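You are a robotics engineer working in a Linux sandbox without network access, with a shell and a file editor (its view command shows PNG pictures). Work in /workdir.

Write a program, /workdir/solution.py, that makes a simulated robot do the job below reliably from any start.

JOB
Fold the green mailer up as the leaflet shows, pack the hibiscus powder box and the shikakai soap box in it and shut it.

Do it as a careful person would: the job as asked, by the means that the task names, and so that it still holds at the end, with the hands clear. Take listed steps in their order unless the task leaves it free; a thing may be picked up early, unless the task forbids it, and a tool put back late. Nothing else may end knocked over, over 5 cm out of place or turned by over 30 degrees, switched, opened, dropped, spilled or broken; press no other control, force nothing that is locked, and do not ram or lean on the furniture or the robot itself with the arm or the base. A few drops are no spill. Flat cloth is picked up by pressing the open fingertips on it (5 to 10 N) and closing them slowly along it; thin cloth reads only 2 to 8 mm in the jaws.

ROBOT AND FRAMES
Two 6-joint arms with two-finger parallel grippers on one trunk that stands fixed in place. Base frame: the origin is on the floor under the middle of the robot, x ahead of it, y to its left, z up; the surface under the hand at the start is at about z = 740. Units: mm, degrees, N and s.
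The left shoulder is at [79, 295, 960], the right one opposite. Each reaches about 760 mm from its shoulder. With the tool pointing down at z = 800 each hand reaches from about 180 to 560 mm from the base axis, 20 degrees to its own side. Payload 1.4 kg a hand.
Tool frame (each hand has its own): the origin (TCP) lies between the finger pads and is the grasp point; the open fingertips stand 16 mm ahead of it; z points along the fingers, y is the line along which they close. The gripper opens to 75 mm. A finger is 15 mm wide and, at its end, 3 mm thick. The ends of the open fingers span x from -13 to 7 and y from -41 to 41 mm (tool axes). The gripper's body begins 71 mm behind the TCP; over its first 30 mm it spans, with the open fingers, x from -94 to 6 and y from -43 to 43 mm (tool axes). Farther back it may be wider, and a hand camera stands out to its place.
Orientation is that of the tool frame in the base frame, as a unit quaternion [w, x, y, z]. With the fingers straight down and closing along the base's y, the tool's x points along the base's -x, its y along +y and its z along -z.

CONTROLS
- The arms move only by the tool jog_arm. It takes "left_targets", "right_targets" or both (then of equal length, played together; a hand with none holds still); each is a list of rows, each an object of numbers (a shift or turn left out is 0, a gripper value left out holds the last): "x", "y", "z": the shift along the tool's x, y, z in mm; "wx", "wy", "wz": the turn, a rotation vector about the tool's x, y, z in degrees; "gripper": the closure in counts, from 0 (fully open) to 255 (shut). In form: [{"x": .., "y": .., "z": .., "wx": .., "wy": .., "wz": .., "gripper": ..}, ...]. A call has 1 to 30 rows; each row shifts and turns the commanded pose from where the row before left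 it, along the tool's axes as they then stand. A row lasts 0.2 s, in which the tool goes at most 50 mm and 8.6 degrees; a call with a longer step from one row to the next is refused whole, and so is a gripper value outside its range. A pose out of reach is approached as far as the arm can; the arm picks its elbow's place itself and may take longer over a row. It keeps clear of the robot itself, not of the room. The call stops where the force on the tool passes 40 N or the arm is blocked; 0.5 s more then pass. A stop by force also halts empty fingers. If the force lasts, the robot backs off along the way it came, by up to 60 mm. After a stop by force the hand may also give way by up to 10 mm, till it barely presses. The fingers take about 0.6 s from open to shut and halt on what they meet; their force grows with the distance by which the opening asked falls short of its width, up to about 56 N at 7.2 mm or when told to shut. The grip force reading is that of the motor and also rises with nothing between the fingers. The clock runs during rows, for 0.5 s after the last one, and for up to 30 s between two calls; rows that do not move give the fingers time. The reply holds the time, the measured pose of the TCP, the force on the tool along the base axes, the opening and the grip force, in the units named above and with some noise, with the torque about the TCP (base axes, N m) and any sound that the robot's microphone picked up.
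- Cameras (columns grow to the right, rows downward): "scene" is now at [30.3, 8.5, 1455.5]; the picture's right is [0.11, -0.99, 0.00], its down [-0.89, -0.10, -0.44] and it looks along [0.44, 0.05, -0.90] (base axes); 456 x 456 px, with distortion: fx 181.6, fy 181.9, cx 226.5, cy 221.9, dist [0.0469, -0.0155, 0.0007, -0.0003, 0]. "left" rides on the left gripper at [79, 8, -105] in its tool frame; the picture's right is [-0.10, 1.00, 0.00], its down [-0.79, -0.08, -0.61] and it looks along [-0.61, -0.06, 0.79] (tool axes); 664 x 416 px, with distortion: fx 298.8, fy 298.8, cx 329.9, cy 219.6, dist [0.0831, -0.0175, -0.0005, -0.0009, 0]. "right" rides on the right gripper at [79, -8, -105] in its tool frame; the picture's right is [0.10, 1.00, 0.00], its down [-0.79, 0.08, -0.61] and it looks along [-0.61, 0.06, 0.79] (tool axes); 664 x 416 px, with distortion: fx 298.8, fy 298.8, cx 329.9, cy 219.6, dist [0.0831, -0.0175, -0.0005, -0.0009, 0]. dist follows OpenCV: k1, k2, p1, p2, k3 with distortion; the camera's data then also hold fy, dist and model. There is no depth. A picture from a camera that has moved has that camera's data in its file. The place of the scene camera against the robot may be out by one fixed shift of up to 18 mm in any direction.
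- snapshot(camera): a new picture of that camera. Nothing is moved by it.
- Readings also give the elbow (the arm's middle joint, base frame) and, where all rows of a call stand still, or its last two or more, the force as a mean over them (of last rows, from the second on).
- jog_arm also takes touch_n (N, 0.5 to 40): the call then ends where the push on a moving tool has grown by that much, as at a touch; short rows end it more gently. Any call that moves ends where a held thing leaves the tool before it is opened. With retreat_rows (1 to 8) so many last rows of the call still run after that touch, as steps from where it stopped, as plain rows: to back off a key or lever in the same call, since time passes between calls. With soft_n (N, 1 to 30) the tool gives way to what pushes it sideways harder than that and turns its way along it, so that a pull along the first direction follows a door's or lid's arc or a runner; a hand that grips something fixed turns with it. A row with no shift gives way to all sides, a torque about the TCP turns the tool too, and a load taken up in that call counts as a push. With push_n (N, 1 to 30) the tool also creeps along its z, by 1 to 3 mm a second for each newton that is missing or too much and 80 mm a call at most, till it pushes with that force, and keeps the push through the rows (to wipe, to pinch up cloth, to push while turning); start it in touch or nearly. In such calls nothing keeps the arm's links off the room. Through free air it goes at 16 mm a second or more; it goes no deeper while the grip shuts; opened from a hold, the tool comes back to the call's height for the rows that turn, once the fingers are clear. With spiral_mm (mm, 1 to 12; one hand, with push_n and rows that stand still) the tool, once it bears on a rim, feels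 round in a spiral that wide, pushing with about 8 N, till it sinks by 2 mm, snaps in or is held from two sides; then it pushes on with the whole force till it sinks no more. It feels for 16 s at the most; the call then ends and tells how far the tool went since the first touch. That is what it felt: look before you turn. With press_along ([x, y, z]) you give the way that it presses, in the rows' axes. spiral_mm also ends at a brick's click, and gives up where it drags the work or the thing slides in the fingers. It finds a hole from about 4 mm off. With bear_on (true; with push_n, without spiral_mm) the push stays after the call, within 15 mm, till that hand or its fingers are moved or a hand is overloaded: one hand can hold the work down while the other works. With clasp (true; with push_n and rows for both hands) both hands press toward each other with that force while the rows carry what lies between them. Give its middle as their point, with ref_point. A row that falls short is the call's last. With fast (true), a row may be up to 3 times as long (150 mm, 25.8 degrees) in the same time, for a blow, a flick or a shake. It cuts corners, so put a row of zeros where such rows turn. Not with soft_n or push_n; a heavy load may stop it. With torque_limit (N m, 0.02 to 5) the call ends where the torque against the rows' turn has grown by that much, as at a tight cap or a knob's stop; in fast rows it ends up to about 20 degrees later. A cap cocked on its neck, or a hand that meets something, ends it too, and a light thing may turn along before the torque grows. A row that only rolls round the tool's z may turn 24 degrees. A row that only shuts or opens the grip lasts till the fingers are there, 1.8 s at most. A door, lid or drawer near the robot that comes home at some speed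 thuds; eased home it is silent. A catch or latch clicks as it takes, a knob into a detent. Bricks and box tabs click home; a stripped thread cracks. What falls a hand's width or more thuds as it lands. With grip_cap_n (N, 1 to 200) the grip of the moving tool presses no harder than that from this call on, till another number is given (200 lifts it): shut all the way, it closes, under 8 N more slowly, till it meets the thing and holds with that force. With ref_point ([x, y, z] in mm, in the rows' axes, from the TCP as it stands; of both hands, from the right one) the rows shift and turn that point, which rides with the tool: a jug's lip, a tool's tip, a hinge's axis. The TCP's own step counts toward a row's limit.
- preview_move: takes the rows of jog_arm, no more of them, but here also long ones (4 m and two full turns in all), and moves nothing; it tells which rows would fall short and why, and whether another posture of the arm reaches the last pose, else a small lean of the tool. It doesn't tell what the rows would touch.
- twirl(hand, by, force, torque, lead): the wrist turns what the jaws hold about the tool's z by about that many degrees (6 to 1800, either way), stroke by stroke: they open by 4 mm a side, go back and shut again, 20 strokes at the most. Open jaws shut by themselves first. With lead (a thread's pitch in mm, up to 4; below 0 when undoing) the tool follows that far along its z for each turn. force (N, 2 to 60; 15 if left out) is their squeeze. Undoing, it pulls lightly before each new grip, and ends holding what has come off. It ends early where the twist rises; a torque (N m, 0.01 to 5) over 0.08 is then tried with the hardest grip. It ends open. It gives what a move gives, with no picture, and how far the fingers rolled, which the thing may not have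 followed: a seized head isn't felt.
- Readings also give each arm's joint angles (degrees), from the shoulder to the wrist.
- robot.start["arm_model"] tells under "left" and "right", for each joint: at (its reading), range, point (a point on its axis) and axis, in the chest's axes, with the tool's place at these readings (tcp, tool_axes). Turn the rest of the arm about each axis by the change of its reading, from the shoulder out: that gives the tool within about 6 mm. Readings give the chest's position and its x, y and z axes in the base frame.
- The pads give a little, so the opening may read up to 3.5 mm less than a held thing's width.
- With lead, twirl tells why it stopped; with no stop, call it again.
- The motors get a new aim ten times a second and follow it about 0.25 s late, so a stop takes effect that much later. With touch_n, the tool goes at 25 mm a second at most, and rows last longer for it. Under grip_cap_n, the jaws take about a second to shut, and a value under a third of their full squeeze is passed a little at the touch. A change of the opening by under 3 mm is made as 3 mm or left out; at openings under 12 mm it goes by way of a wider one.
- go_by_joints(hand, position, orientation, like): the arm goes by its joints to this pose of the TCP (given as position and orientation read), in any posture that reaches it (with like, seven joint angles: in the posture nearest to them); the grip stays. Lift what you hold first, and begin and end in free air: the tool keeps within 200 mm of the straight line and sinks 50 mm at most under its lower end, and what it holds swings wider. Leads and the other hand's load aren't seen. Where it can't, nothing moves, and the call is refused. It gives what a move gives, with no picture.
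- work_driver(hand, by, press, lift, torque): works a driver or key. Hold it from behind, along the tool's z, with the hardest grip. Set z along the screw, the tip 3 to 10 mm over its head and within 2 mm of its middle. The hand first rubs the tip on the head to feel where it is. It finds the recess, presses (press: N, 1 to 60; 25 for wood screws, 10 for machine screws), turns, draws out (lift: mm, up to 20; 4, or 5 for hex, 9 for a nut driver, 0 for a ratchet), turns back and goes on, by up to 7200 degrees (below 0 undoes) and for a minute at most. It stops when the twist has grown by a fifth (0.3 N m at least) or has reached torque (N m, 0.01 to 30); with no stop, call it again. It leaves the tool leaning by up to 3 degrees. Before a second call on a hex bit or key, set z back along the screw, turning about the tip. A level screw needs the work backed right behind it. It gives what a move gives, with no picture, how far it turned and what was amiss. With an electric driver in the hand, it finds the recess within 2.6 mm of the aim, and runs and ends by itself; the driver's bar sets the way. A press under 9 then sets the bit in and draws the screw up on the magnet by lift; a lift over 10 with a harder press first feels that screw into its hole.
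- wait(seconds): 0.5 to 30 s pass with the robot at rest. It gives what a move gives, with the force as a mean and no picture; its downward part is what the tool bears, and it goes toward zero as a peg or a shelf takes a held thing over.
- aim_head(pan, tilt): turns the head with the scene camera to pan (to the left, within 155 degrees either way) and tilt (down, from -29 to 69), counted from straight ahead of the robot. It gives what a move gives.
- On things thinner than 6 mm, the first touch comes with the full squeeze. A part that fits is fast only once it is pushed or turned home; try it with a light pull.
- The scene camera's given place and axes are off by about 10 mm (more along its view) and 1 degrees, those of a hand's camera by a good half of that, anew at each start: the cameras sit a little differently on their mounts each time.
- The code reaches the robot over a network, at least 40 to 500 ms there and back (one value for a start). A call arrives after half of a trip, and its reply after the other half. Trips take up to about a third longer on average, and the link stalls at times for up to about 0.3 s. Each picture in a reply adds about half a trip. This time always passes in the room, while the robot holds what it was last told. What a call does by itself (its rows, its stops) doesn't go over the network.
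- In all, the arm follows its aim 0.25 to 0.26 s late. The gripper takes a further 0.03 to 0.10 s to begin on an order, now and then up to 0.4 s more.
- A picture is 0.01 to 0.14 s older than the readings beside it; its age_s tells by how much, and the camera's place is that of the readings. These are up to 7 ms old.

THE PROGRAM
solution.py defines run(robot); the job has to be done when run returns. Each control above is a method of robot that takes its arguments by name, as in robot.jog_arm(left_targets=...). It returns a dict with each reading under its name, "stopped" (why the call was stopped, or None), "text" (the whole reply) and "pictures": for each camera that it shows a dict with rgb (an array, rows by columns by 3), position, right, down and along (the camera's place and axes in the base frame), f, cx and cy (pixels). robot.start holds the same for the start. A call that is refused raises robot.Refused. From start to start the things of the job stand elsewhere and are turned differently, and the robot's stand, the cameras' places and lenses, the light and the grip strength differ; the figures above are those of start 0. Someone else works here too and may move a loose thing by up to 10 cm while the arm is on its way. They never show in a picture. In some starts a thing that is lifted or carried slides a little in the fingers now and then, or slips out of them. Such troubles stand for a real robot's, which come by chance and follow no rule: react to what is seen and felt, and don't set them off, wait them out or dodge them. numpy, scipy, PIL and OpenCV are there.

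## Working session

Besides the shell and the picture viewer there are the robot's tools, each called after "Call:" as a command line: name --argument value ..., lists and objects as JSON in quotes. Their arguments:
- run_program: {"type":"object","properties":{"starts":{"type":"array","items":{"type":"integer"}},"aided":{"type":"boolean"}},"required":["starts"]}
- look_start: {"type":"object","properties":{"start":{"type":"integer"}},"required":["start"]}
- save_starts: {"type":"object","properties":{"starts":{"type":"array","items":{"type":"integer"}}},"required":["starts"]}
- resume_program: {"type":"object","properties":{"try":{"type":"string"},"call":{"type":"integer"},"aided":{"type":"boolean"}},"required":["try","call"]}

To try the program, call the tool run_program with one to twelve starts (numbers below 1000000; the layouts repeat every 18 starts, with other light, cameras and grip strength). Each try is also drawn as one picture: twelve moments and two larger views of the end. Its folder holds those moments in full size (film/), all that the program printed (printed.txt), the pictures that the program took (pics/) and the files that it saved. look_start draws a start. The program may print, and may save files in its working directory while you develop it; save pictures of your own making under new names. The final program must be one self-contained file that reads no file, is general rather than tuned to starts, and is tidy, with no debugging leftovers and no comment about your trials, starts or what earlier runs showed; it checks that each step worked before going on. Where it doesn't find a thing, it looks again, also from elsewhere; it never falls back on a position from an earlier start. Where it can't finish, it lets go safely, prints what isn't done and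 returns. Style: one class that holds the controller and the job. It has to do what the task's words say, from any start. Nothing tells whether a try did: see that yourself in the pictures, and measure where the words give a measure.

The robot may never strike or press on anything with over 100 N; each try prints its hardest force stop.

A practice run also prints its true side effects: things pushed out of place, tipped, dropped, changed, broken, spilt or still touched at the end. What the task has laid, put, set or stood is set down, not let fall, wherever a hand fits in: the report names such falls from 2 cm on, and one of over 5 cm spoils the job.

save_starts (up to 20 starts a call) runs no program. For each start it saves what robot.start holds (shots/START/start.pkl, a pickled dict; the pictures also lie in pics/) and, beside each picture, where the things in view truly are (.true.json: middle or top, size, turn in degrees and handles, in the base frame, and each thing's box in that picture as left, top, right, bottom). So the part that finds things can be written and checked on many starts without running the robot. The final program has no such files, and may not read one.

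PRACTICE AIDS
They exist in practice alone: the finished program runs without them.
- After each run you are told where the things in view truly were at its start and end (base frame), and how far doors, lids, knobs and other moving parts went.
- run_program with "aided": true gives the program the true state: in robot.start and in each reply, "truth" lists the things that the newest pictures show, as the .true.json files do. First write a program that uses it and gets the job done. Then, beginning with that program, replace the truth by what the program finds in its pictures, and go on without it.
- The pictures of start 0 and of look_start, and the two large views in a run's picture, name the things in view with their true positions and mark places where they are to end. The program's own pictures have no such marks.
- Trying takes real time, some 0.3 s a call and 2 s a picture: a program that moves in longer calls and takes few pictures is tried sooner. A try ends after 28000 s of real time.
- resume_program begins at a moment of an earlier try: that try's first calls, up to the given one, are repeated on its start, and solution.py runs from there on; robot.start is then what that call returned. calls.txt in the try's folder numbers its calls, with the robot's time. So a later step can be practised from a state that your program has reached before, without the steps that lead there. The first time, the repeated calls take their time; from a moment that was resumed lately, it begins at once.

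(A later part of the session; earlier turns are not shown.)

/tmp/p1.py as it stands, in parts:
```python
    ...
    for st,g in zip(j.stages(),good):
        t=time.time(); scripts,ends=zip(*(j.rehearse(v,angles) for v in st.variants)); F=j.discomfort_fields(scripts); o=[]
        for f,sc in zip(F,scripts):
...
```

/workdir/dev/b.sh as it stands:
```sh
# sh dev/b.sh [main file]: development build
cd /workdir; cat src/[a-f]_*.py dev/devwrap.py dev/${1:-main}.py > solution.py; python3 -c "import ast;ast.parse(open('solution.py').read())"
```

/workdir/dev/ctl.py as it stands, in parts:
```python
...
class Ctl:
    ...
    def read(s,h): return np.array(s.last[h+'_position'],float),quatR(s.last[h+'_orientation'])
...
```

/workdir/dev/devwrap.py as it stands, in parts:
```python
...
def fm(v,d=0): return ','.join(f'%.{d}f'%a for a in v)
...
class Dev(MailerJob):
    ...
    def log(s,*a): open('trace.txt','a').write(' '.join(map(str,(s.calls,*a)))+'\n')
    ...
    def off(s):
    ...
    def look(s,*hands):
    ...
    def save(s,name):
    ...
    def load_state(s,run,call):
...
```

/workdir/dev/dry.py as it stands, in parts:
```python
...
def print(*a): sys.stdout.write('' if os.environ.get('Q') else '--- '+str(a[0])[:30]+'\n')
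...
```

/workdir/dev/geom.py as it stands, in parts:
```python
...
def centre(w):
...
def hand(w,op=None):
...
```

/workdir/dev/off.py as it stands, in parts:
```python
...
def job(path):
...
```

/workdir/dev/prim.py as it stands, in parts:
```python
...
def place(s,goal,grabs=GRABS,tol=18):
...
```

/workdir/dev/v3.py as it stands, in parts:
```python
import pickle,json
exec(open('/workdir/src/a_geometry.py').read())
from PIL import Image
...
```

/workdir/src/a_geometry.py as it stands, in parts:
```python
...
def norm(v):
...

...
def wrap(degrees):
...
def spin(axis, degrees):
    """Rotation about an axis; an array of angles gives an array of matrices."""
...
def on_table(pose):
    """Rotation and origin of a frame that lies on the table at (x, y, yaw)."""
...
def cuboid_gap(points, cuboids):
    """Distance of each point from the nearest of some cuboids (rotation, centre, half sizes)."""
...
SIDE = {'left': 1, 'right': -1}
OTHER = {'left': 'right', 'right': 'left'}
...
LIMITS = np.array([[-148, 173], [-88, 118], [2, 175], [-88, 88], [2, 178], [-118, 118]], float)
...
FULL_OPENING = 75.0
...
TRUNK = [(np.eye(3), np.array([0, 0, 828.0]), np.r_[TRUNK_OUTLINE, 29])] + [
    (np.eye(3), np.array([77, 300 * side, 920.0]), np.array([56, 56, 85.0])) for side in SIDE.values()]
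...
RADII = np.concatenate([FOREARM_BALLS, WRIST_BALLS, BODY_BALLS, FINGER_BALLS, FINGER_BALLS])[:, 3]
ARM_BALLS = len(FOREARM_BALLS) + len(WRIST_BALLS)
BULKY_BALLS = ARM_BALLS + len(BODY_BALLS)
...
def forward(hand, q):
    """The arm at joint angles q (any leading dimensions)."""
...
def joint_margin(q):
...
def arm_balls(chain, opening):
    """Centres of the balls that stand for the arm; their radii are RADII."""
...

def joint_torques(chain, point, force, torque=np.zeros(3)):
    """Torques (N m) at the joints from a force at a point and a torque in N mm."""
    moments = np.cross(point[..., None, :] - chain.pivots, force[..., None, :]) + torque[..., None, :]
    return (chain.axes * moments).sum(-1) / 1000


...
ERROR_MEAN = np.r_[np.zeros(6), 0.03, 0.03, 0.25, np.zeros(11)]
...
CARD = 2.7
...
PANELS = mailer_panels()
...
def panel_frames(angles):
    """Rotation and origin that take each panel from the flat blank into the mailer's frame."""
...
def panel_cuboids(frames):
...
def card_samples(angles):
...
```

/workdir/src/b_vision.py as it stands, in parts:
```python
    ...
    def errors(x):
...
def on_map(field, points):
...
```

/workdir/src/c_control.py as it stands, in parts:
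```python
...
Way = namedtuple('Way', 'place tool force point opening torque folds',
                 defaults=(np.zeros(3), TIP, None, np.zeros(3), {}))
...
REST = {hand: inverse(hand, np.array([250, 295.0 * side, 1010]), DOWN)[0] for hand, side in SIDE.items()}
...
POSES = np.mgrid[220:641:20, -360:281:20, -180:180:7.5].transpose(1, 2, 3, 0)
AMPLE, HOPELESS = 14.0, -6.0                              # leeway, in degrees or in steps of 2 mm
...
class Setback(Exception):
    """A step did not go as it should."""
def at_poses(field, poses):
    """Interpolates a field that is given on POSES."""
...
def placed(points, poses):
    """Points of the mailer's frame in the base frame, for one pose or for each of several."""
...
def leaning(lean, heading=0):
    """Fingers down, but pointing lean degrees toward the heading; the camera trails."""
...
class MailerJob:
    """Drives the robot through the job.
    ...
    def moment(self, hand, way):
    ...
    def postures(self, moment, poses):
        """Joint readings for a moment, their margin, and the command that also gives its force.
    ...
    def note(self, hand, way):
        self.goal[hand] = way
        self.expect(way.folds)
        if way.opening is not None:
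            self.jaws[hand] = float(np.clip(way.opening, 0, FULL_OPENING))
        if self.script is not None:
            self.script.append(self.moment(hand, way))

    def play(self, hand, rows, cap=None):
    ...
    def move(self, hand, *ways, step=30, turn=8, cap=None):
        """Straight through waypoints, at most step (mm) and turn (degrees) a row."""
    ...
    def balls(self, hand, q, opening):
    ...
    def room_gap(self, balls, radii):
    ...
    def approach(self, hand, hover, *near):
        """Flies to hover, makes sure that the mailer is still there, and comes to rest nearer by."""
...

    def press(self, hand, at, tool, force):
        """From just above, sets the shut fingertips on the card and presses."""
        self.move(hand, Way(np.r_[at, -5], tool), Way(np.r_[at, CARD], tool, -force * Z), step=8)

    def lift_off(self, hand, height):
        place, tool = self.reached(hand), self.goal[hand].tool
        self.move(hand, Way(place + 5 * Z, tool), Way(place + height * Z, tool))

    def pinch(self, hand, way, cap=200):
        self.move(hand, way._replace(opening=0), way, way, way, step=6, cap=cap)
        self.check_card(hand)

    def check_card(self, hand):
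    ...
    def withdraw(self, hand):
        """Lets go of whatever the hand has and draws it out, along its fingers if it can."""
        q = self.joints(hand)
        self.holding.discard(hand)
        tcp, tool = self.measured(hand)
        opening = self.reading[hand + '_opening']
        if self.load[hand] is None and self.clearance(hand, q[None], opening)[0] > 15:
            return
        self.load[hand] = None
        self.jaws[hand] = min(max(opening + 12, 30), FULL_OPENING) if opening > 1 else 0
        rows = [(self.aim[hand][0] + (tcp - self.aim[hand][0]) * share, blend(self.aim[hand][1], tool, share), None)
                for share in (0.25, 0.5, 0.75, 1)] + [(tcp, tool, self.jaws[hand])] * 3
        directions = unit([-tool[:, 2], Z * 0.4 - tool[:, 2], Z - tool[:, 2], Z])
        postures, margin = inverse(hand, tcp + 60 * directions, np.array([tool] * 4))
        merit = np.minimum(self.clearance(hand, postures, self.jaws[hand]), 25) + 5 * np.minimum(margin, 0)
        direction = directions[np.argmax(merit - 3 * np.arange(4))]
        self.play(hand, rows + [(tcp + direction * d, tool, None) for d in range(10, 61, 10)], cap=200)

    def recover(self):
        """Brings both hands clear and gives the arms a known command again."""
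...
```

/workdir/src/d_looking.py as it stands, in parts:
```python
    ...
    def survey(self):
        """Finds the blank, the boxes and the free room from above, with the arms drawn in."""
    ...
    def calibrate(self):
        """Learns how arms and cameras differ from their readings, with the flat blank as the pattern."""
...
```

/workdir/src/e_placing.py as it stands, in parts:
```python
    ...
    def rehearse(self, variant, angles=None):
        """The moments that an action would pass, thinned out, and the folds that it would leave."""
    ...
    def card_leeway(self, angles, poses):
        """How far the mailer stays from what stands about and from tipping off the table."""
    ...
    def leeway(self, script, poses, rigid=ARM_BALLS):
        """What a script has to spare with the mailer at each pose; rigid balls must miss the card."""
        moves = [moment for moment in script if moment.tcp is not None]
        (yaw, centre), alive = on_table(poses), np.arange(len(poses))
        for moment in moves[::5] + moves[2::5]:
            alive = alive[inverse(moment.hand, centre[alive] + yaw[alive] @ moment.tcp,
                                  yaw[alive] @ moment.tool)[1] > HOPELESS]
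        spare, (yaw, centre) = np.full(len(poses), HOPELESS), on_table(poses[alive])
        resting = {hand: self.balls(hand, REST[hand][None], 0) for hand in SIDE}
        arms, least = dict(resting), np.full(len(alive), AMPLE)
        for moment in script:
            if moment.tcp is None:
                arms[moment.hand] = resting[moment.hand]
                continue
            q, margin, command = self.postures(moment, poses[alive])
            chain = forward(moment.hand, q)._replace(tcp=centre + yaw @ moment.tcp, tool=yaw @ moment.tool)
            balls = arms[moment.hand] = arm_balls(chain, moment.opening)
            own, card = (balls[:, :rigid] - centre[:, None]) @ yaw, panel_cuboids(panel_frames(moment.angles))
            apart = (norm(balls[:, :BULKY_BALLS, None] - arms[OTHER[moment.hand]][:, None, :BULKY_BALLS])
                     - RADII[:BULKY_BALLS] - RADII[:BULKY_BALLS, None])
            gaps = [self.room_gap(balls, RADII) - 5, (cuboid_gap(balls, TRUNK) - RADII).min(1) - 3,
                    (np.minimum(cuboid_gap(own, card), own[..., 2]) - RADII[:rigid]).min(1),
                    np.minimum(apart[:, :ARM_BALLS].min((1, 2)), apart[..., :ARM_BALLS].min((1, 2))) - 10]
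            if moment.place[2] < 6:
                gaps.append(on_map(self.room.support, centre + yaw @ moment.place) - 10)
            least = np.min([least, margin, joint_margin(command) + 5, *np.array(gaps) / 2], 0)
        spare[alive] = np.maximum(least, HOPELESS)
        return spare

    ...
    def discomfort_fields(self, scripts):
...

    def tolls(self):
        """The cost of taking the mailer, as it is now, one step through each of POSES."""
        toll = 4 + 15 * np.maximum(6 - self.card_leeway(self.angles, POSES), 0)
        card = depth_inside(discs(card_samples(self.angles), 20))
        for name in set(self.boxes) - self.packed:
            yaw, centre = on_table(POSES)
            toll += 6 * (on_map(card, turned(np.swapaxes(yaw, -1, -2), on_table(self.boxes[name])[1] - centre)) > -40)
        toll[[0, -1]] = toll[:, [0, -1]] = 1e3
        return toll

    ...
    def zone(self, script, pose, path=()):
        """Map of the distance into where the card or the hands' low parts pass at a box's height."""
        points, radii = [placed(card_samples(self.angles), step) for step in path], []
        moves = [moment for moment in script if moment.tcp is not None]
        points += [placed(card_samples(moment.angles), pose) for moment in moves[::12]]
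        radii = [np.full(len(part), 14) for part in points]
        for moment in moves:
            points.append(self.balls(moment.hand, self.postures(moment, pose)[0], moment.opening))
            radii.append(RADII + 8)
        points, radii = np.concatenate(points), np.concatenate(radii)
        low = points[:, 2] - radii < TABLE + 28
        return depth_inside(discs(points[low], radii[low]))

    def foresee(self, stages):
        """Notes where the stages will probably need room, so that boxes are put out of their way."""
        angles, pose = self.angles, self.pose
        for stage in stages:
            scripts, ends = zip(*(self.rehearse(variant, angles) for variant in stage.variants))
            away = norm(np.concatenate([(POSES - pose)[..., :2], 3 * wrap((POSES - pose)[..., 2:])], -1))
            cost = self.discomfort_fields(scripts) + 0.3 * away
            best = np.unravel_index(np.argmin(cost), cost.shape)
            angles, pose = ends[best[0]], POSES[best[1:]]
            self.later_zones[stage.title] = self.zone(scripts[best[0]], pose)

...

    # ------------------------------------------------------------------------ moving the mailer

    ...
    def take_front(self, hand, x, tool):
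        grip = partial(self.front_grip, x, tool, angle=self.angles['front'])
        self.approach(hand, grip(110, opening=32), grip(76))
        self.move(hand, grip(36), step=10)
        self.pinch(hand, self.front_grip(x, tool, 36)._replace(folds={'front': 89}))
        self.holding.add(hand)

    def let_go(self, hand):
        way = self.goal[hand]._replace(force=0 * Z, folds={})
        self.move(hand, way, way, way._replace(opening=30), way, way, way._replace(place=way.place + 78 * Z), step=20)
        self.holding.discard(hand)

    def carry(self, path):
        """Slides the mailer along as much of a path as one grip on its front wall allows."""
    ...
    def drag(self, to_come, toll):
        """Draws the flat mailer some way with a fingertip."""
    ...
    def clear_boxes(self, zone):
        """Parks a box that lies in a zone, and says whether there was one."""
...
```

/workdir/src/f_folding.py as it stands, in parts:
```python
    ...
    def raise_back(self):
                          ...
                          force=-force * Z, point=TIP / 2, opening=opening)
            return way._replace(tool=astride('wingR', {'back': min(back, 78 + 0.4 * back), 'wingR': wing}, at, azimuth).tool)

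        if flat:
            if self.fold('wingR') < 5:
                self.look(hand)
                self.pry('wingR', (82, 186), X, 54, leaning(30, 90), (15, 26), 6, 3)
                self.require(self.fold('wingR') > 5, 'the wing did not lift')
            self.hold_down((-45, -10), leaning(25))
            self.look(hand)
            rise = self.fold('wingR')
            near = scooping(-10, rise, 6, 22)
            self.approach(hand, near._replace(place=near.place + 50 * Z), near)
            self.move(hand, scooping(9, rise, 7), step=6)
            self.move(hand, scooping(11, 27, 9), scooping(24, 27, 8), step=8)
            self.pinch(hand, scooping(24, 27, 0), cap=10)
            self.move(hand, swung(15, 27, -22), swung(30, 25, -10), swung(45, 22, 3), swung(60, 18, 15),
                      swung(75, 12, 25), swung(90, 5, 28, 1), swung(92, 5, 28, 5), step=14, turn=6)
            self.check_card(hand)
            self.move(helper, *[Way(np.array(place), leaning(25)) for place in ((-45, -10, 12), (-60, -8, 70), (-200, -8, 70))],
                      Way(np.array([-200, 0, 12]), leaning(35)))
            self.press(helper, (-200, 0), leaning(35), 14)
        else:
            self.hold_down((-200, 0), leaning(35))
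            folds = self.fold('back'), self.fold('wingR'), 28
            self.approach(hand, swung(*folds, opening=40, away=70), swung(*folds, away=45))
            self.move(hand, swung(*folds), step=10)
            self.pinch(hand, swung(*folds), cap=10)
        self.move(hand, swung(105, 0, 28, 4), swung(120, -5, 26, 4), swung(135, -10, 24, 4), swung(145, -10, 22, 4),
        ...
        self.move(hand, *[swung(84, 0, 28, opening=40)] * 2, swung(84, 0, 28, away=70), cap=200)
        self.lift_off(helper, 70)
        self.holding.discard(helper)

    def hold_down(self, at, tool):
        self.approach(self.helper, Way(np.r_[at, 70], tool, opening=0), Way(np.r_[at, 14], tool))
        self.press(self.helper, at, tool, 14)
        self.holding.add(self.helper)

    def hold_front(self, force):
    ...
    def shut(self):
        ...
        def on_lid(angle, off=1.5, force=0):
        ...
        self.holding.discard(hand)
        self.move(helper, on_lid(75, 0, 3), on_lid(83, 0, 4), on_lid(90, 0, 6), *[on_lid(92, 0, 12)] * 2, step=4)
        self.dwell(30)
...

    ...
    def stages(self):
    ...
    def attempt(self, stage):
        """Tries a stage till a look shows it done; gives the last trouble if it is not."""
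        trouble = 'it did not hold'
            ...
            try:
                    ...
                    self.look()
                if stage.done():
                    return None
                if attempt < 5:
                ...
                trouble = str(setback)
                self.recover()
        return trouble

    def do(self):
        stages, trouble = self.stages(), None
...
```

```bash
cd /workdir; cat >> dev/off.py <<'E'
def explain(j,script,pose,rigid=ARM_BALLS,thr=8):
    poses=np.array([pose],float); yaw,centre=on_table(poses); resting={h:j.balls(h,REST[h][None],0) for h in SIDE}; arms=dict(resting); worst={}
    for i,m in enumerate(script):
        if m.tcp is None: arms[m.hand]=resting[m.hand]; continue
        q,margin,cmd=j.postures(m,poses); chain=forward(m.hand,q)._replace(tcp=centre+yaw@m.tcp,tool=yaw@m.tool); balls=arms[m.hand]=arm_balls(chain,m.opening)
        own=(balls[:,:rigid]-centre[:,None])@yaw; card=panel_cuboids(panel_frames(m.angles))
        apart=norm(balls[:,:BULKY_BALLS,None]-arms[OTHER[m.hand]][:,None,:BULKY_BALLS])-RADII[:BULKY_BALLS]-RADII[:BULKY_BALLS,None]
        jn=np.minimum(q-LIMITS[:,0],LIMITS[:,1]-q)[0].argmin()+1
        v={f'joint{jn}':margin[0],'cmd':joint_margin(cmd)[0]+5,'room':j.room_gap(balls,RADII)[0],'trunk':(cuboid_gap(balls,TRUNK)-RADII).min(),'card':(cuboid_gap(own,card)-RADII[:rigid]).min(),'table':(own[...,2]-RADII[:rigid]).min(),'arms':min(apart[:,:ARM_BALLS].min(),apart[...,:ARM_BALLS].min()),'cardlee':j.card_leeway(m.angles,poses)[0]}
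        if m.place[2]<6: v['support']=on_map(j.room.support,centre+yaw@m.place)[0]
        for k,a in v.items():
            if a<worst.get(k,(thr*(1 if k[0]=='j' or k in('cmd','cardlee') else 3),))[0]: worst[k]=(round(a),i,m.hand[0],m.place.round().astype(int).tolist())
    return worst
E
cat > /tmp/p2.py <<'E'
exec(open('/workdir/dev/off.py').read())
good=[(394,-131,-15),(390,-20,-90),(415,-10,-90),(415,-10,-90),(415,-10,-90),(415,-70,-90),(415,-70,-90),(415,-70,-90),(420,-40,-90),(415,5,-90),(415,5,-90)]
vi=[1,0,0,0,0,0,0,0,0,0,1]
j=job('runs/077_start1/state_40.pkl'); angles=j.angles; j.errors={h:ERROR_MEAN for h in SIDE}
for st,g,i in zip(j.stages(),good,vi):
    sc,angles=j.rehearse(st.variants[i],angles); print(st.title[4:18],explain(j,sc,g))
E
python3 /tmp/p2.py
```

```text
front wall is  {'joint4': (2, 23, 'r', [22, -17, 27])}
back wall is n {'arms': (22, 7, 'l', [-45, -10, 70]), 'card': (-33, 22, 'l', [-45, -10, 12])}
right ears are {}
left ears are  {}
right side is  {'card': (16, 10, 'r', [163, 0, 3]), 'room': (-20, 13, 'r', [232, -5, 51])}
left side is n {'card': (20, 10, 'l', [-163, 0, 3])}
hibiscus powde {}
shikakai soap  {}
right wing is  {'joint4': (7, 5, 'r', [165, 73, 162]), 'room': (22, 20, 'r', [155, 57, 128])}
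left wing is n {}
lid is not shu {'joint4': (-6, 19, 'l', [-20, 74, 256]), 'cmd': (-1, 19, 'l', [-20, 74, 256])}
```

```bash
cd /workdir; cat runs/057_start13/printed.txt | cut -c1-200; ls runs/057_start13 runs/057_start13/film runs/057_start13/pics | head -50 | tr '\n' ' '
```

```text
['wingR', 'lid'] [1 0 g0 o59.6,-4.0 i-2.8,-1.6] [1 0 g10 o56.8,-3.8 i-1.9,-1.6] [16 0 g7 o54.3,10.9 i-2.9,-1.0] [27 0 g6 o48.0,20.7 i-0.2,0.4] [27 0 g6 o48.3,20.1 i0.3,-0.2] rest [9.5, 0.0]
take [back=0 lid=0 wingR=10 op21.6 [ 0.3  0.6 -0.1]] [back=0 lid=0 wingR=10 op21.6 [ 1.7 -2.   0.4]] [back=1 lid=0 wingR=18 op21.8 [ 4.5 -2.7 -2.9]] [back=0 lid=-0 wingR=26 op2.1 [ 0.4 -0.5  0.3]]
30 [  1.    3.2 -12. ] back=18 lid=10 wingR=27 bearR=1 bearL=0 front=85 (390.0, -20.0, 741.0, -90.0, 0) 2.7 10.9
60 [ 3.7  4.4 -6.5] back=50 lid=10 wingR=19 bearR=1 bearL=0 front=85 (389.0, -20.0, 741.0, -90.0, 0) 2.7 11.1
   >> 145 the left forearm leant on something, up to 4 N
90 [ 5.7 10.  -3.6] back=77 lid=10 wingR=9 bearR=1 bearL=0 front=85 (388.0, -21.0, 741.0, -91.0, 0) 4.2 12.3
   >> 146 the left forearm leant on something, up to 4 N
alone [ 5.8  5.2 -5. ] back=77 lid=13 wingR=3 bearR=1 bearL=0 front=85 (389.0, -16.0, 742.0, -94.0, 0) 2.9 7.7
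120 [2.2 0.2 0.1] back=77 lid=7 wingR=-7 bearR=1 bearL=0 front=85 (389.0, -16.0, 743.0, -94.0, 1) 2.9 9.4
145 [-0.4  2.6  6.1] back=77 lid=7 wingR=-9 bearR=-2 bearL=-2 front=85 (389.0, -16.0, 742.0, -94.0, 0) 3.6 11.2
156 [-2.2  5.4 14.7] back=77 lid=7 wingR=-5 bearR=-7 bearL=-7 front=85 (389.0, -16.0, 741.0, -94.0, 0) 4.4 13.4
held [-2.2  5.  13.6] back=77 lid=7 wingR=-5 bearR=-12 bearL=-12 front=85 (389.0, -16.0, 741.0, -94.0, 0) 4.4 13.0
rest [ 135.9 -127.6   89. ] back=83 lid=1 wingR=-2 bearR=-1 bearL=-1 front=85 (389.0, -16.0, 742.0, -94.0, 0) 39.9 0.0
SAVED back call 159
runs/057_start13: calls.txt film film.png log.pkl pics printed.txt solution.py state_back.pkl trace.txt  runs/057_start13/film: 00_184s.png 01_193s.png 02_240s.png 03_254s.png 04_268s.png 05_273s.png 06_308s.png 07_324s.png 08_343s.png 09_345s.png 10_391s.png 11_392s.png  runs/057_start13/pics: 151_scene.json 151_scene.png 190_scene.json 190_scene.png 198_scene.json 198_scene.png 
```

```bash
cd /workdir; cat > /tmp/p3.py <<'E'
exec(open('/workdir/dev/off.py').read())
j=job('runs/077_start1/state_40.pkl'); j.errors={h:ERROR_MEAN for h in SIDE}
sc,_=j.rehearse(j.stages()[1].variants[0],{**j.angles,'front':85}); w=[m for m in sc if m.hand=='right' and m.tcp is not None and 10<m.angles['back']<=92]
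card=panel_cuboids(panel_frames({'front':86,'back':82,'lid':12})); card=[c for n,c in zip(PANELS,card) if n!='base']
res=[]
for x,y,a,b,roll in product((-45,-30),(-20,-5,10,25),(0,12,25,38),(0,10,20,30),(0,-25,25,50,-50)):
    tool=spin(X,b)@leaning(a)@spin(Z,roll); m=j.moment('left',Way(np.array([x,y,2.7]),tool)); g=[]
    for pose in ((390,-20,-90),(420,-60,-90),(400,0,-75),(420,-60,-105)):
        pose=np.array(pose,float); yaw,c=on_table(pose); q,mg,_=j.postures(m,pose); B=j.balls('left',q,0); own=(B-c)@yaw
        gg=cuboid_gap(own,card)-RADII
        ap=min((cdist(B,j.balls('right',j.postures(k,pose)[0],3))-RADII-RADII[:,None]).min() for k in w[::2])
        g.append((gg[:10].min(),gg[10:].min(),ap,mg))
    g=np.array(g); res.append((min(np.median(g[:,0]),g[0,0],2*g[0,1],g[0,2]-10,g[0,3]),x,y,a,b,roll,g.min(0).round(),g[0].round()))
for r in sorted(res,key=lambda r:-r[0])[:14]: print(r)
E
python3 /tmp/p3.py | sed 's/np.float64//;s/array//g'
```

```text
((12.24763366317638), -45, -5, 12, 20, -25, ([ 12.,   6., 105.,  61.]), ([ 23.,   6., 110.,  65.]))
((12.247366475617234), -30, -5, 12, 20, -25, ([13.,  6., 92., 55.]), ([24.,  6., 95., 69.]))
((11.706129463690957), -30, 25, 12, 20, 0, ([ 1., 15., 82., 50.]), ([12., 15., 82., 70.]))
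((10.918322779101246), -30, 25, 0, 20, 0, ([-0., 14., 45., 29.]), ([11., 14., 46., 54.]))
((10.662579721495312), -30, 25, 25, 20, 0, ([  0.,  13., 107.,  52.]), ([ 11.,  13., 107.,  60.]))
((10.564605080271498), -45, 25, 12, 20, 0, ([ 0., 15., 96., 54.]), ([11., 15., 96., 69.]))
((10.324109993397798), -45, 10, 12, 30, -50, ([ 18.,   5., 111.,  60.]), ([ 27.,   5., 111.,  60.]))
((10.32391912231406), -30, 10, 12, 30, -50, ([19.,  5., 98., 63.]), ([28.,  5., 98., 63.]))
((9.807728619338619), -45, 25, 0, 20, 0, ([-1., 14., 57., 35.]), ([10., 14., 59., 60.]))
((9.784979517102364), -45, 10, 12, 20, 0, ([ 16.,   5., 103.,  55.]), ([ 27.,   5., 103.,  65.]))
((9.784930213635612), -30, 10, 12, 20, 0, ([17.,  5., 90., 55.]), ([28.,  5., 90., 69.]))
((9.42812267439195), -45, 25, 25, 20, 0, ([ -1.,  13., 121.,  51.]), ([  9.,  13., 121.,  58.]))
((9.35007410891415), -45, 10, 0, 20, 0, ([14.,  5., 67., 40.]), ([26.,  5., 67., 64.]))
((9.350002720447037), -30, 10, 0, 20, 0, ([15.,  5., 55., 34.]), ([27.,  5., 55., 59.]))
```

```bash
cd /workdir; python3 - <<'E'
s=open('src/f_folding.py').read()
s=s.replace("self.hold_down((-45, -10), leaning(25))","self.hold_down((-45, 20), spin(X, 20) @ leaning(20) @ spin(Z, -10))")
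a=s.index("            self.move(helper, *[Way(np.array(place), leaning(25))"); b=s.index("        else:\n            self.hold_down((-200")
s=s[:a]+"""            self.lift_off(helper, 30)
            self.hold_down((-200, 0), leaning(35))
"""+s[b:]
s=s.replace("""        self.lift_off(helper, 70)
        self.holding.discard(helper)
""","""        self.lift_off(helper, 70)
""")
s=s.replace("""        self.approach(self.helper, Way(np.r_[at, 70], tool, opening=0), Way(np.r_[at, 14], tool))
        self.press(self.helper, at, tool, 14)
        self.holding.add(self.helper)
""","""        place = np.r_[at, CARD]
        self.approach(self.helper, Way(place + 65 * Z, tool, opening=0), Way(place + 11 * Z, tool))
        self.move(self.helper, Way(place - 8 * Z, tool), Way(place, tool, -14 * Z), step=8)
        self.holding.add(self.helper)
""")
s=s.replace("""        self.holding.discard(hand)
        self.move(helper, on_lid(75""","""        self.move(helper, on_lid(75""")
a=s.index("    def do(self):")
s=s[:a]+'''    def begin(self):
        self.survey()
        self.calibrate()
        self.foresee(self.stages())

    def do(self):
        left = self.stages()
        try:
            self.begin()
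            while left:
                self.later_zones.pop(left[0].title, None)
                self.attempt(left[0])
                left.pop(0)
        except Setback as setback:
            print(f'Not finished ({setback}):', '; '.join(stage.title for stage in left))
        self.recover()
'''
s=s.replace('''        """Tries a stage till a look shows it done; gives the last trouble if it is not."""''','''        """Tries a stage till a look shows it done."""''')
s=s.replace("""                if stage.done():
                    return None""","""                if stage.done():
                    return""").replace("""                self.recover()
        return trouble""","""                self.recover()
        raise Setback(trouble)""")
open('src/f_folding.py','w').write(s)

s=open('src/c_control.py').read()
a=s.index("    def press(self"); b=s.index("    def lift_off")
s=s[:a]+s[b:]
s=s.replace("""Way(place + height * Z, tool))
""","""Way(place + height * Z, tool))
        self.holding.discard(hand)
""")
s=s.replace("""            self.jaws[hand] = float(np.clip(way.opening, 0, FULL_OPENING))
        if self.script""","""            self.jaws[hand] = float(np.clip(way.opening, 0, FULL_OPENING))
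            if way.opening > 12:
                self.holding.discard(hand)
        if self.script""")
s=s.replace("""step=6, cap=cap)
        self.check_card(hand)""","""step=6, cap=cap)
        self.holding.add(hand)
        self.check_card(hand)""")
open('src/c_control.py','w').write(s)

s=open('src/e_placing.py').read()
s=s.replace("""{'front': 89}))
        self.holding.add(hand)
""","""{'front': 89}))
""").replace("""step=20)
        self.holding.discard(hand)
""","""step=20)
""")
a=s.index("        spare, (yaw, centre) = np.full(len(poses), HOPELESS)"); b=s.index("    def tolls")
s=s[:a]+'''        spare, arms = np.full(len(poses), HOPELESS), {}
        spare[alive] = AMPLE
        for moment in script:
            if moment.tcp is None:
                arms.pop(moment.hand, None)
                continue
            q, margin, command = self.postures(moment, poses[alive])
            turn, origin = yaw[alive], centre[alive]
            chain = forward(moment.hand, q)._replace(tcp=origin + turn @ moment.tcp, tool=turn @ moment.tool)
            balls = arms[moment.hand] = arm_balls(chain, moment.opening)
            own, card = (balls[:, :rigid] - origin[:, None]) @ turn, panel_cuboids(panel_frames(moment.angles))
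            gaps = [self.room_gap(balls, RADII) - 5, (cuboid_gap(balls, TRUNK) - RADII).min(1) - 3,
                    (np.minimum(cuboid_gap(own, card), own[..., 2]) - RADII[:rigid]).min(1) + 4]
            if len(arms) == 2:
                gaps += [arm_gap(arms[hand], arms[OTHER[hand]]) - 8 for hand in SIDE]
            if moment.place[2] < 6:
                gaps.append(on_map(self.room.support, origin + turn @ moment.place) - 10)
            least = np.min([spare[alive], margin, joint_margin(command) + 5, *np.array(gaps) / 2], 0)
            spare[alive], keep = np.maximum(least, HOPELESS), least > HOPELESS
            alive, arms = alive[keep], {hand: balls[keep] for hand, balls in arms.items()}
        return spare

    def discomfort(self, script, poses):
        """The cost of doing a script with the mailer at each pose."""
        spare = self.leeway(script, poses.reshape(-1, 3)).reshape(poses.shape[:-1])
        alive = spare > HOPELESS
        for moment in [moment for moment in script if moment.tcp is not None][::12]:
            spare[alive] = np.minimum(spare[alive], self.card_leeway(moment.angles, poses[alive]))
        return np.where(spare > HOPELESS, 40 * (AMPLE - spare) + 60 * np.maximum(3 - spare, 0), 1e4)

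'''+s[b:]
a=s.index("        angles, pose = self.angles, self.pose\n        for stage in stages"); b=s.index("    # ------------------------------------------------------------------------ moving the mailer")
s=s[:a]+'''        angles, pose, poses = self.angles, self.pose, POSES[::2, ::2, ::2].reshape(-1, 3)
        for stage in stages:
            scripts, ends = zip(*(self.rehearse(variant, angles) for variant in stage.variants))
            away = norm(np.c_[(poses - pose)[:, :2], 3 * wrap(poses[:, 2] - pose[2])])
            cost = np.array([self.discomfort(script, poses) for script in scripts]) + 0.3 * away
            variant, best = np.unravel_index(np.argmin(cost), cost.shape)
            angles, pose = ends[variant], poses[best]
            self.later_zones[stage.title] = self.zone(scripts[variant], pose)

    def prepare(self, stage):
        """Moves the mailer, and boxes that are in the way, till a stage can be done; says how."""
        scripts, fields = [self.rehearse(variant)[0] for variant in stage.variants], None
        for attempt in range(18):
            here = [self.discomfort(script, self.pose[None])[0] for script in scripts]
            slack, path = 100 + 15 * attempt, [self.pose]
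            if min(here) > slack:
                fields, toll = fields or [self.discomfort(script, POSES) for script in scripts], self.tolls()
                to_come, path = self.course(np.min(fields, 0), toll)
            if len(path) == 1 or min(here) < at_poses(to_come, path[:1])[0] + slack:
                self.require(min(here) < 1e4, 'there is no room to work')
                if not self.clear_boxes(self.zone(scripts[np.argmin(here)], self.pose)):
                    return stage.variants[np.argmin(here)]
                continue
            best = np.argmin([at_poses(field, path[-1:])[0] for field in fields])
            if self.clear_boxes(self.zone(scripts[best], path[-1], path)):
                continue
            if self.angles['front'] > 60 and self.carry(path):
                self.look()
            else:
                self.drag(to_come, toll)
        raise Setback('the mailer could not be brought into place')

'''+s[b:]
s=s.replace("""        points, radii = [placed(card_samples(self.angles), step) for step in path], []
""","""        points = [placed(card_samples(self.angles), step) for step in path]
""")
open('src/e_placing.py','w').write(s)
s=open('src/a_geometry.py').read()
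s=s.replace("""def joint_torques(""","""def arm_gap(balls, others):
    \"\"\"The gap between one arm, short of its gripper, and the bulk of the other.\"\"\"
    apart = norm(balls[..., :ARM_BALLS, None, :] - others[..., None, :BULKY_BALLS, :])
    return (apart - RADII[:BULKY_BALLS] - RADII[:ARM_BALLS, None]).min((-2, -1))


def joint_torques(""",1)
open('src/a_geometry.py','w').write(s)

s=open('dev/devwrap.py').read()
s+='''    def prepare(s,stage):
        t=time.time(); v=MailerJob.prepare(s,stage); sc=s.rehearse(v)[0]
        s.log('PREP',stage.title[4:18],fm(s.pose),v.flip,v.worker,'leeway %.0f'%s.leeway(sc,s.pose[None])[0],'%.0fs'%(time.time()-t)); return v
    def course(s,cost,toll):
        tc,path=MailerJob.course(s,cost,toll); s.log('COURSE',fm(path[0]),'->',fm(path[-1]),'cost %.0f togo %.0f'%(at_poses(cost,path[-1:])[0],at_poses(tc,path[:1])[0])); return tc,path
    def attempt(s,stage):
        if not stage.done(): s.save(stage.title)
        if s.STOP and s.STOP in stage.title: raise Setback('dev stop')
        MailerJob.attempt(s,stage)
    def call(s,control,**kw):
        try: MailerJob.call(s,control,**kw)
        except Setback as e: s.log('SETBACK',e); raise
    def require(s,c,trouble):
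        if s.script is None and not c: s.log('SETBACK',trouble)
        MailerJob.require(s,c,trouble)
    def glance(s): MailerJob.glance(s); s.log('GLANCE',fm(s.pose),s.off())
    def begin(s):
        if s.RESUME: s.load_state(*s.RESUME)
        else: MailerJob.begin(s); s.log('CAL',fm(s.pose),s.off(),*[fm(e,1) for e in s.errors.values()])
    RESUME=None; STOP=None
def _logged(n):
    def f(s,*a,**k):
        if s.script is None: s.log('>',n,*[x if isinstance(x,str) else fm(x) for x in a if isinstance(x,str) or isinstance(x,np.ndarray) and x.shape==(3,) and n in('put','pick')])
        return getattr(MailerJob,n)(s,*a,**k)
    return f
for _n in 'pry take_edge hold_down hold_front push_ear nudge_back crease_side roll_side seat_side crease_flap squeeze_flap carry drag park put pick draw_box recover'.split(): setattr(Dev,_n,_logged(_n))
def main(robot,resume=None,stop=None):
    Dev.RESUME=resume; Dev.STOP=stop; s=Dev(robot)
    try: s.do()
    except Exception: s.log(traceback.format_exc()); print('CRASH',traceback.format_exc()[-300:])
    s.log('END real%.0f'%(time.time()-s.t0))
'''
open('dev/devwrap.py','w').write(s)
s=open('/tmp/p1.py').read().replace("j.discomfort_fields(scripts)","[j.discomfort(sc,POSES) for sc in scripts]"); open('/tmp/p1.py','w').write(s)
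E
python3 /tmp/p1.py runs/077_start2/state_40.pkl runs/077_start11/state_40.pkl
```

```text
runs/077_start2/state_40.pkl
front wall is  29 3.1s [420, 100, -30] c0 n19 good:-6 | [400, -80, 22] c0 n110 good:-6 | [340, -20, 142] c0 n88 good:-6 | [440, -140, -142] c0 n28 good:-6
back wall is n 40 0.8s [360, -20, -90] c235 n1 good:7 | [320, -40, -105] c293 n0 good:-3
right ears are 30 1.7s [420, -20, -90] c0 n378 good:13
left ears are  30 1.8s [420, -20, -90] c0 n361 good:13
right side is  55 2.3s [440, 100, -97] c79 n97 good:-6
left side is n 55 2.2s [400, -80, -90] c0 n218 good:9
hibiscus powde 8 4.1s [420, -80, -90] c0 n4660 good:14 | [420, -80, -90] c0 n4765 good:14
shikakai soap  8 4.3s [420, -80, -90] c0 n4565 good:14 | [420, -80, -90] c0 n4852 good:14
right wing is  31 1.7s [420, -40, -97] c0 n399 good:2
left wing is n 31 1.7s [420, 0, -90] c0 n481 good:14
lid is not shu 49 3.6s [400, 0, -105] c0 n144 good:-6 | [420, 0, -67] c0 n143 good:-6
runs/077_start11/state_40.pkl
front wall is  29 2.3s [460, 80, -52] c829 n0 good:-6 | [400, -100, 0] c0 n46 good:2 | [360, -20, 157] c215 n2 good:-6 | [440, -140, -142] c0 n51 good:-6
back wall is n 40 0.6s [420, -80, -97] c886 n0 good:-6 | [320, -60, -105] c378 n0 good:-0
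right ears are 30 1.7s [420, -20, -90] c0 n298 good:13
left ears are  30 1.6s [420, -40, -90] c0 n381 good:6
right side is  55 2.5s [500, 0, -105] c0 n140 good:10
left side is n 55 1.4s [400, -160, -97] c102 n34 good:-6
hibiscus powde 8 4.1s [420, -80, -90] c0 n2358 good:14 | [420, -80, -90] c0 n4758 good:14
shikakai soap  8 4.5s [420, -80, -90] c0 n2398 good:14 | [420, -80, -90] c0 n4862 good:14
right wing is  31 1.7s [420, -40, -97] c0 n206 good:8
left wing is n 31 1.5s [420, -40, -90] c0 n233 good:-4
lid is not shu 49 3.0s [420, -20, -120] c0 n57 good:-6 | [420, -40, -67] c0 n54 good:-6
```

```bash
cd /workdir; ls; ls src dev; wc -l src/*; cat dev/b.sh; cat dev/devwrap.py
```

```text
dev
geo.py
pics
runs
shots
solution.py
src
start0
dev:
an.py
b.sh
build.sh
calib.py
cam.py
crop.py
ctl.py
devwrap.py
dr.sh
dry.py
e1.py
e10.py
e11.py
e12.py
e13.py
e14.py
e15.py
e16.py
e17.py
e18.py
e19.py
e2.py
e20.py
e21.py
e22.py
e23.py
e24.py
e25.py
e26.py
e27.py
e28.py
e29.py
e3.py
e30.py
e31.py
e32.py
e33.py
e34.py
e35.py
e36.py
e37.py
e38.py
e39.py
e4.py
e40.py
e41.py
e42.py
e43.py
e44.py
e45.py
e46.py
e5.py
e6.py
e7.py
e8.py
e9.py
geom.py
kin.py
lib0.py
m1.py
m2.py
model.py
mont.py
off.py
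prim.py
t1.py
t2.py
t3.py
t4.py
t5.py
t6.py
v1.py
v2.py
v3.py
v4.py
v5.py
vis0.py
vt.py
zero.py

src:
a_geometry.py
b_vision.py
c_control.py
d_looking.py
e_placing.py
f_folding.py
   371 src/a_geometry.py
   370 src/b_vision.py
   414 src/c_control.py
   229 src/d_looking.py
   368 src/e_placing.py
   450 src/f_folding.py
  2202 total
# sh dev/b.sh [main file]: development build
cd /workdir; cat src/[a-f]_*.py dev/devwrap.py dev/${1:-main}.py > solution.py; python3 -c "import ast;ast.parse(open('solution.py').read())"


# ======================= development wrapper (not part of the program) =======================
import pickle, time, os, traceback, re
np.set_printoptions(precision=1, suppress=True, linewidth=220)
TN={'front wall':'front','back wall':'back','lid':'lid','tuck flap':'tuck'}
for _a,_b in (('right','R'),('left','L')):
    TN.update({_a+' outer wall':'outer'+_b,_a+' wall top':'top'+_b,_a+' inner wall':'inner'+_b,_a+' back ear':'back ear'+_b,_a+' front ear':'front ear'+_b,_a+' lid wing':'wing'+_b})
def sh(n): return n.replace('back ear','be').replace('front ear','fe').replace('outer','o').replace('inner','i').replace('top','t').replace('wing','w')
def fm(v,d=0): return ','.join(f'%.{d}f'%a for a in v)
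class Spy:
    def __init__(s,robot,job): s.r=robot; s.job=job; s.Refused=robot.Refused; s.start=robot.start
    def __getattr__(s,name):
        def f(**kw):
            r=getattr(s.r,name)(**kw); j=s.job; j.calls+=1; j.take_truth(r)
            odd=[l for l in r['text'].splitlines() if not re.match(r'(time|left_|right_|chest|head pan|left joints|right joints|heard: click)',l)]
            if odd and name!='snapshot': j.log('TEXT',' | '.join(odd)[:400])
            if name=='snapshot': j.last_pic=(kw['camera'],r['pictures'][kw['camera']])
            return r
        return f
class Dev(MailerJob):
    def __init__(s,robot):
        s.calls=0; s.tang={}; s.tpose=None; s.tbox={}; s.shown={}; s.t0=time.time(); s.npic=0
        MailerJob.__init__(s,Spy(robot,s))
    def log(s,*a): open('trace.txt','a').write(' '.join(map(str,(s.calls,*a)))+'\n')
    def take_truth(s,r):
        piv={}
        for t in r.get('truth') or []:
            n=TN.get(t['name'][13:])
            if n: s.tang[n]=t['now']; piv[n]=t['pivot']
            if t['name'].endswith(' box'): s.tbox[t['name']]=np.array([*t['centre'],t['yaw'],t.get('tilt',0)])
            if t['name']=='green mailer': s.tpose=np.array([*t['centre'][:2],t['yaw']]); s.tlift=(t['centre'][2]-741,t['tilt'])
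    def off(s):
        if s.tpose is None or s.pose is None: return ''
        d=s.tpose-s.pose; return 'mv'+fm([*(spin(Z,-s.pose[2])@[*d[:2],0])[:2]*[s.flip,1],wrap(d[2])*s.flip],1)+(' lift%.0f,%.0f'%s.tlift if max(s.tlift)>1 else '')
    def play(s,hand,rows,cap=None):
        try: MailerJob.play(s,hand,rows,cap)
        finally:
            if rows and s.pose is not None:
                ch={n:round(a) for n,a in s.tang.items() if abs(a-s.shown.get(n,0))>1.5}; s.shown.update({n:s.tang[n] for n in ch}); r=s.reading; o=f'{hand[0]} n{len(rows)}'
                if hand in s.goal and norm(s.reached(hand)-s.goal[hand].place)<40: o+=f" g{fm(s.goal[hand].place)} e{fm(s.reached(hand)-s.goal[hand].place)} F{fm(spin(Z,-s.pose[2])@r[hand+'_wrist_force']*[s.flip,1,1])} op{r[hand+'_opening']:.1f}/{r[hand+'_gripper_force']:.0f}"
                else: o+=' fly '+fm(r[hand+'_position'])+' e%.0f'%norm(s.measured(hand)[0]-s.aim[hand][0])
                s.log(o,s.off(),' '.join(f'{sh(n)}={a}' for n,a in s.mirrored(ch).items()),'CLICK'*('heard: click' in r['text']),r['stopped'] or '')
    def view(s,camera):
        v=MailerJob.view(s,camera); os.makedirs('v',exist_ok=True)
        pickle.dump(dict(cam=camera,pic=s.last_pic[1],read={k:a for k,a in s.reading.items() if k!='pictures'},x=s.errors,scene=s.scene_camera,pose=s.pose,angles=s.angles,tpose=s.tpose,tang=dict(s.tang),tbox=dict(s.tbox),locked=set(s.locked)),open(f'v/{s.calls:04d}.pkl','wb')); return v
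    def read_folds(s,views,pose):
        f=MailerJob.read_folds(s,views,pose); s.share=f.share; return f
    def look(s,*hands):
        if s.script is not None: return
        t=time.time(); MailerJob.look(s,*hands)
        s.log('LOOK %.2f %.0fs'%(s.share,time.time()-t),fm(s.pose),s.off(),' '.join(f'{sh(n)}={a:.0f}'+(f'/{s.tang[n]:.0f}' if n in s.tang and abs(s.tang[n]-a)>2 else '') for n,a in s.angles.items() if abs(a)>2 or abs(s.tang.get(n,0))>2))
    def locate_box(s,name):
        MailerJob.locate_box(s,name); s.log('BOX',name[:4],fm(s.boxes[name]),'true',fm(s.tbox.get(name,[])))
    def save(s,name):
        d={k:v for k,v in s.__dict__.items() if k not in('robot','reading','last_pic')}; d['room']=tuple(s.room) if s.room else None; d['goal']={}
        pickle.dump(d,open(f'state_{s.calls}.pkl','wb')); s.log('SAVE',name,'t%.0f real%.0f'%(s.reading['time'],time.time()-s.t0))
    def load_state(s,run,call):
        s.__dict__.update(pickle.load(open(f'/workdir/runs/{run}/state_{call}.pkl','rb'))); s.room=Room(*s.room); s.t0=time.time()
    def prepare(s,stage):
        t=time.time(); v=MailerJob.prepare(s,stage); sc=s.rehearse(v)[0]
        s.log('PREP',stage.title[4:18],fm(s.pose),v.flip,v.worker,'leeway %.0f'%s.leeway(sc,s.pose[None])[0],'%.0fs'%(time.time()-t)); return v
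    def course(s,cost,toll):
        tc,path=MailerJob.course(s,cost,toll); s.log('COURSE',fm(path[0]),'->',fm(path[-1]),'cost %.0f togo %.0f'%(at_poses(cost,path[-1:])[0],at_poses(tc,path[:1])[0])); return tc,path
    def attempt(s,stage):
        if not stage.done(): s.save(stage.title)
        if s.STOP and s.STOP in stage.title: raise Setback('dev stop')
        MailerJob.attempt(s,stage)
    def call(s,control,**kw):
        try: MailerJob.call(s,control,**kw)
        except Setback as e: s.log('SETBACK',e); raise
    def require(s,c,trouble):
        if s.script is None and not c: s.log('SETBACK',trouble)
        MailerJob.require(s,c,trouble)
    def glance(s): MailerJob.glance(s); s.log('GLANCE',fm(s.pose),s.off())
    def begin(s):
        if s.RESUME: s.load_state(*s.RESUME)
        else: MailerJob.begin(s); s.log('CAL',fm(s.pose),s.off(),*[fm(e,1) for e in s.errors.values()])
    RESUME=None; STOP=None
def _logged(n):
    def f(s,*a,**k):
        if s.script is None: s.log('>',n,*[x if isinstance(x,str) else fm(x) for x in a if isinstance(x,str) or isinstance(x,np.ndarray) and x.shape==(3,) and n in('put','pick')])
        return getattr(MailerJob,n)(s,*a,**k)
    return f
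for _n in 'pry take_edge hold_down hold_front push_ear nudge_back crease_side roll_side seat_side crease_flap squeeze_flap carry drag park put pick draw_box recover'.split(): setattr(Dev,_n,_logged(_n))
def main(robot,resume=None,stop=None):
    Dev.RESUME=resume; Dev.STOP=stop; s=Dev(robot)
    try: s.do()
    except Exception: s.log(traceback.format_exc()); print('CRASH',traceback.format_exc()[-300:])
    s.log('END real%.0f'%(time.time()-s.t0))
```

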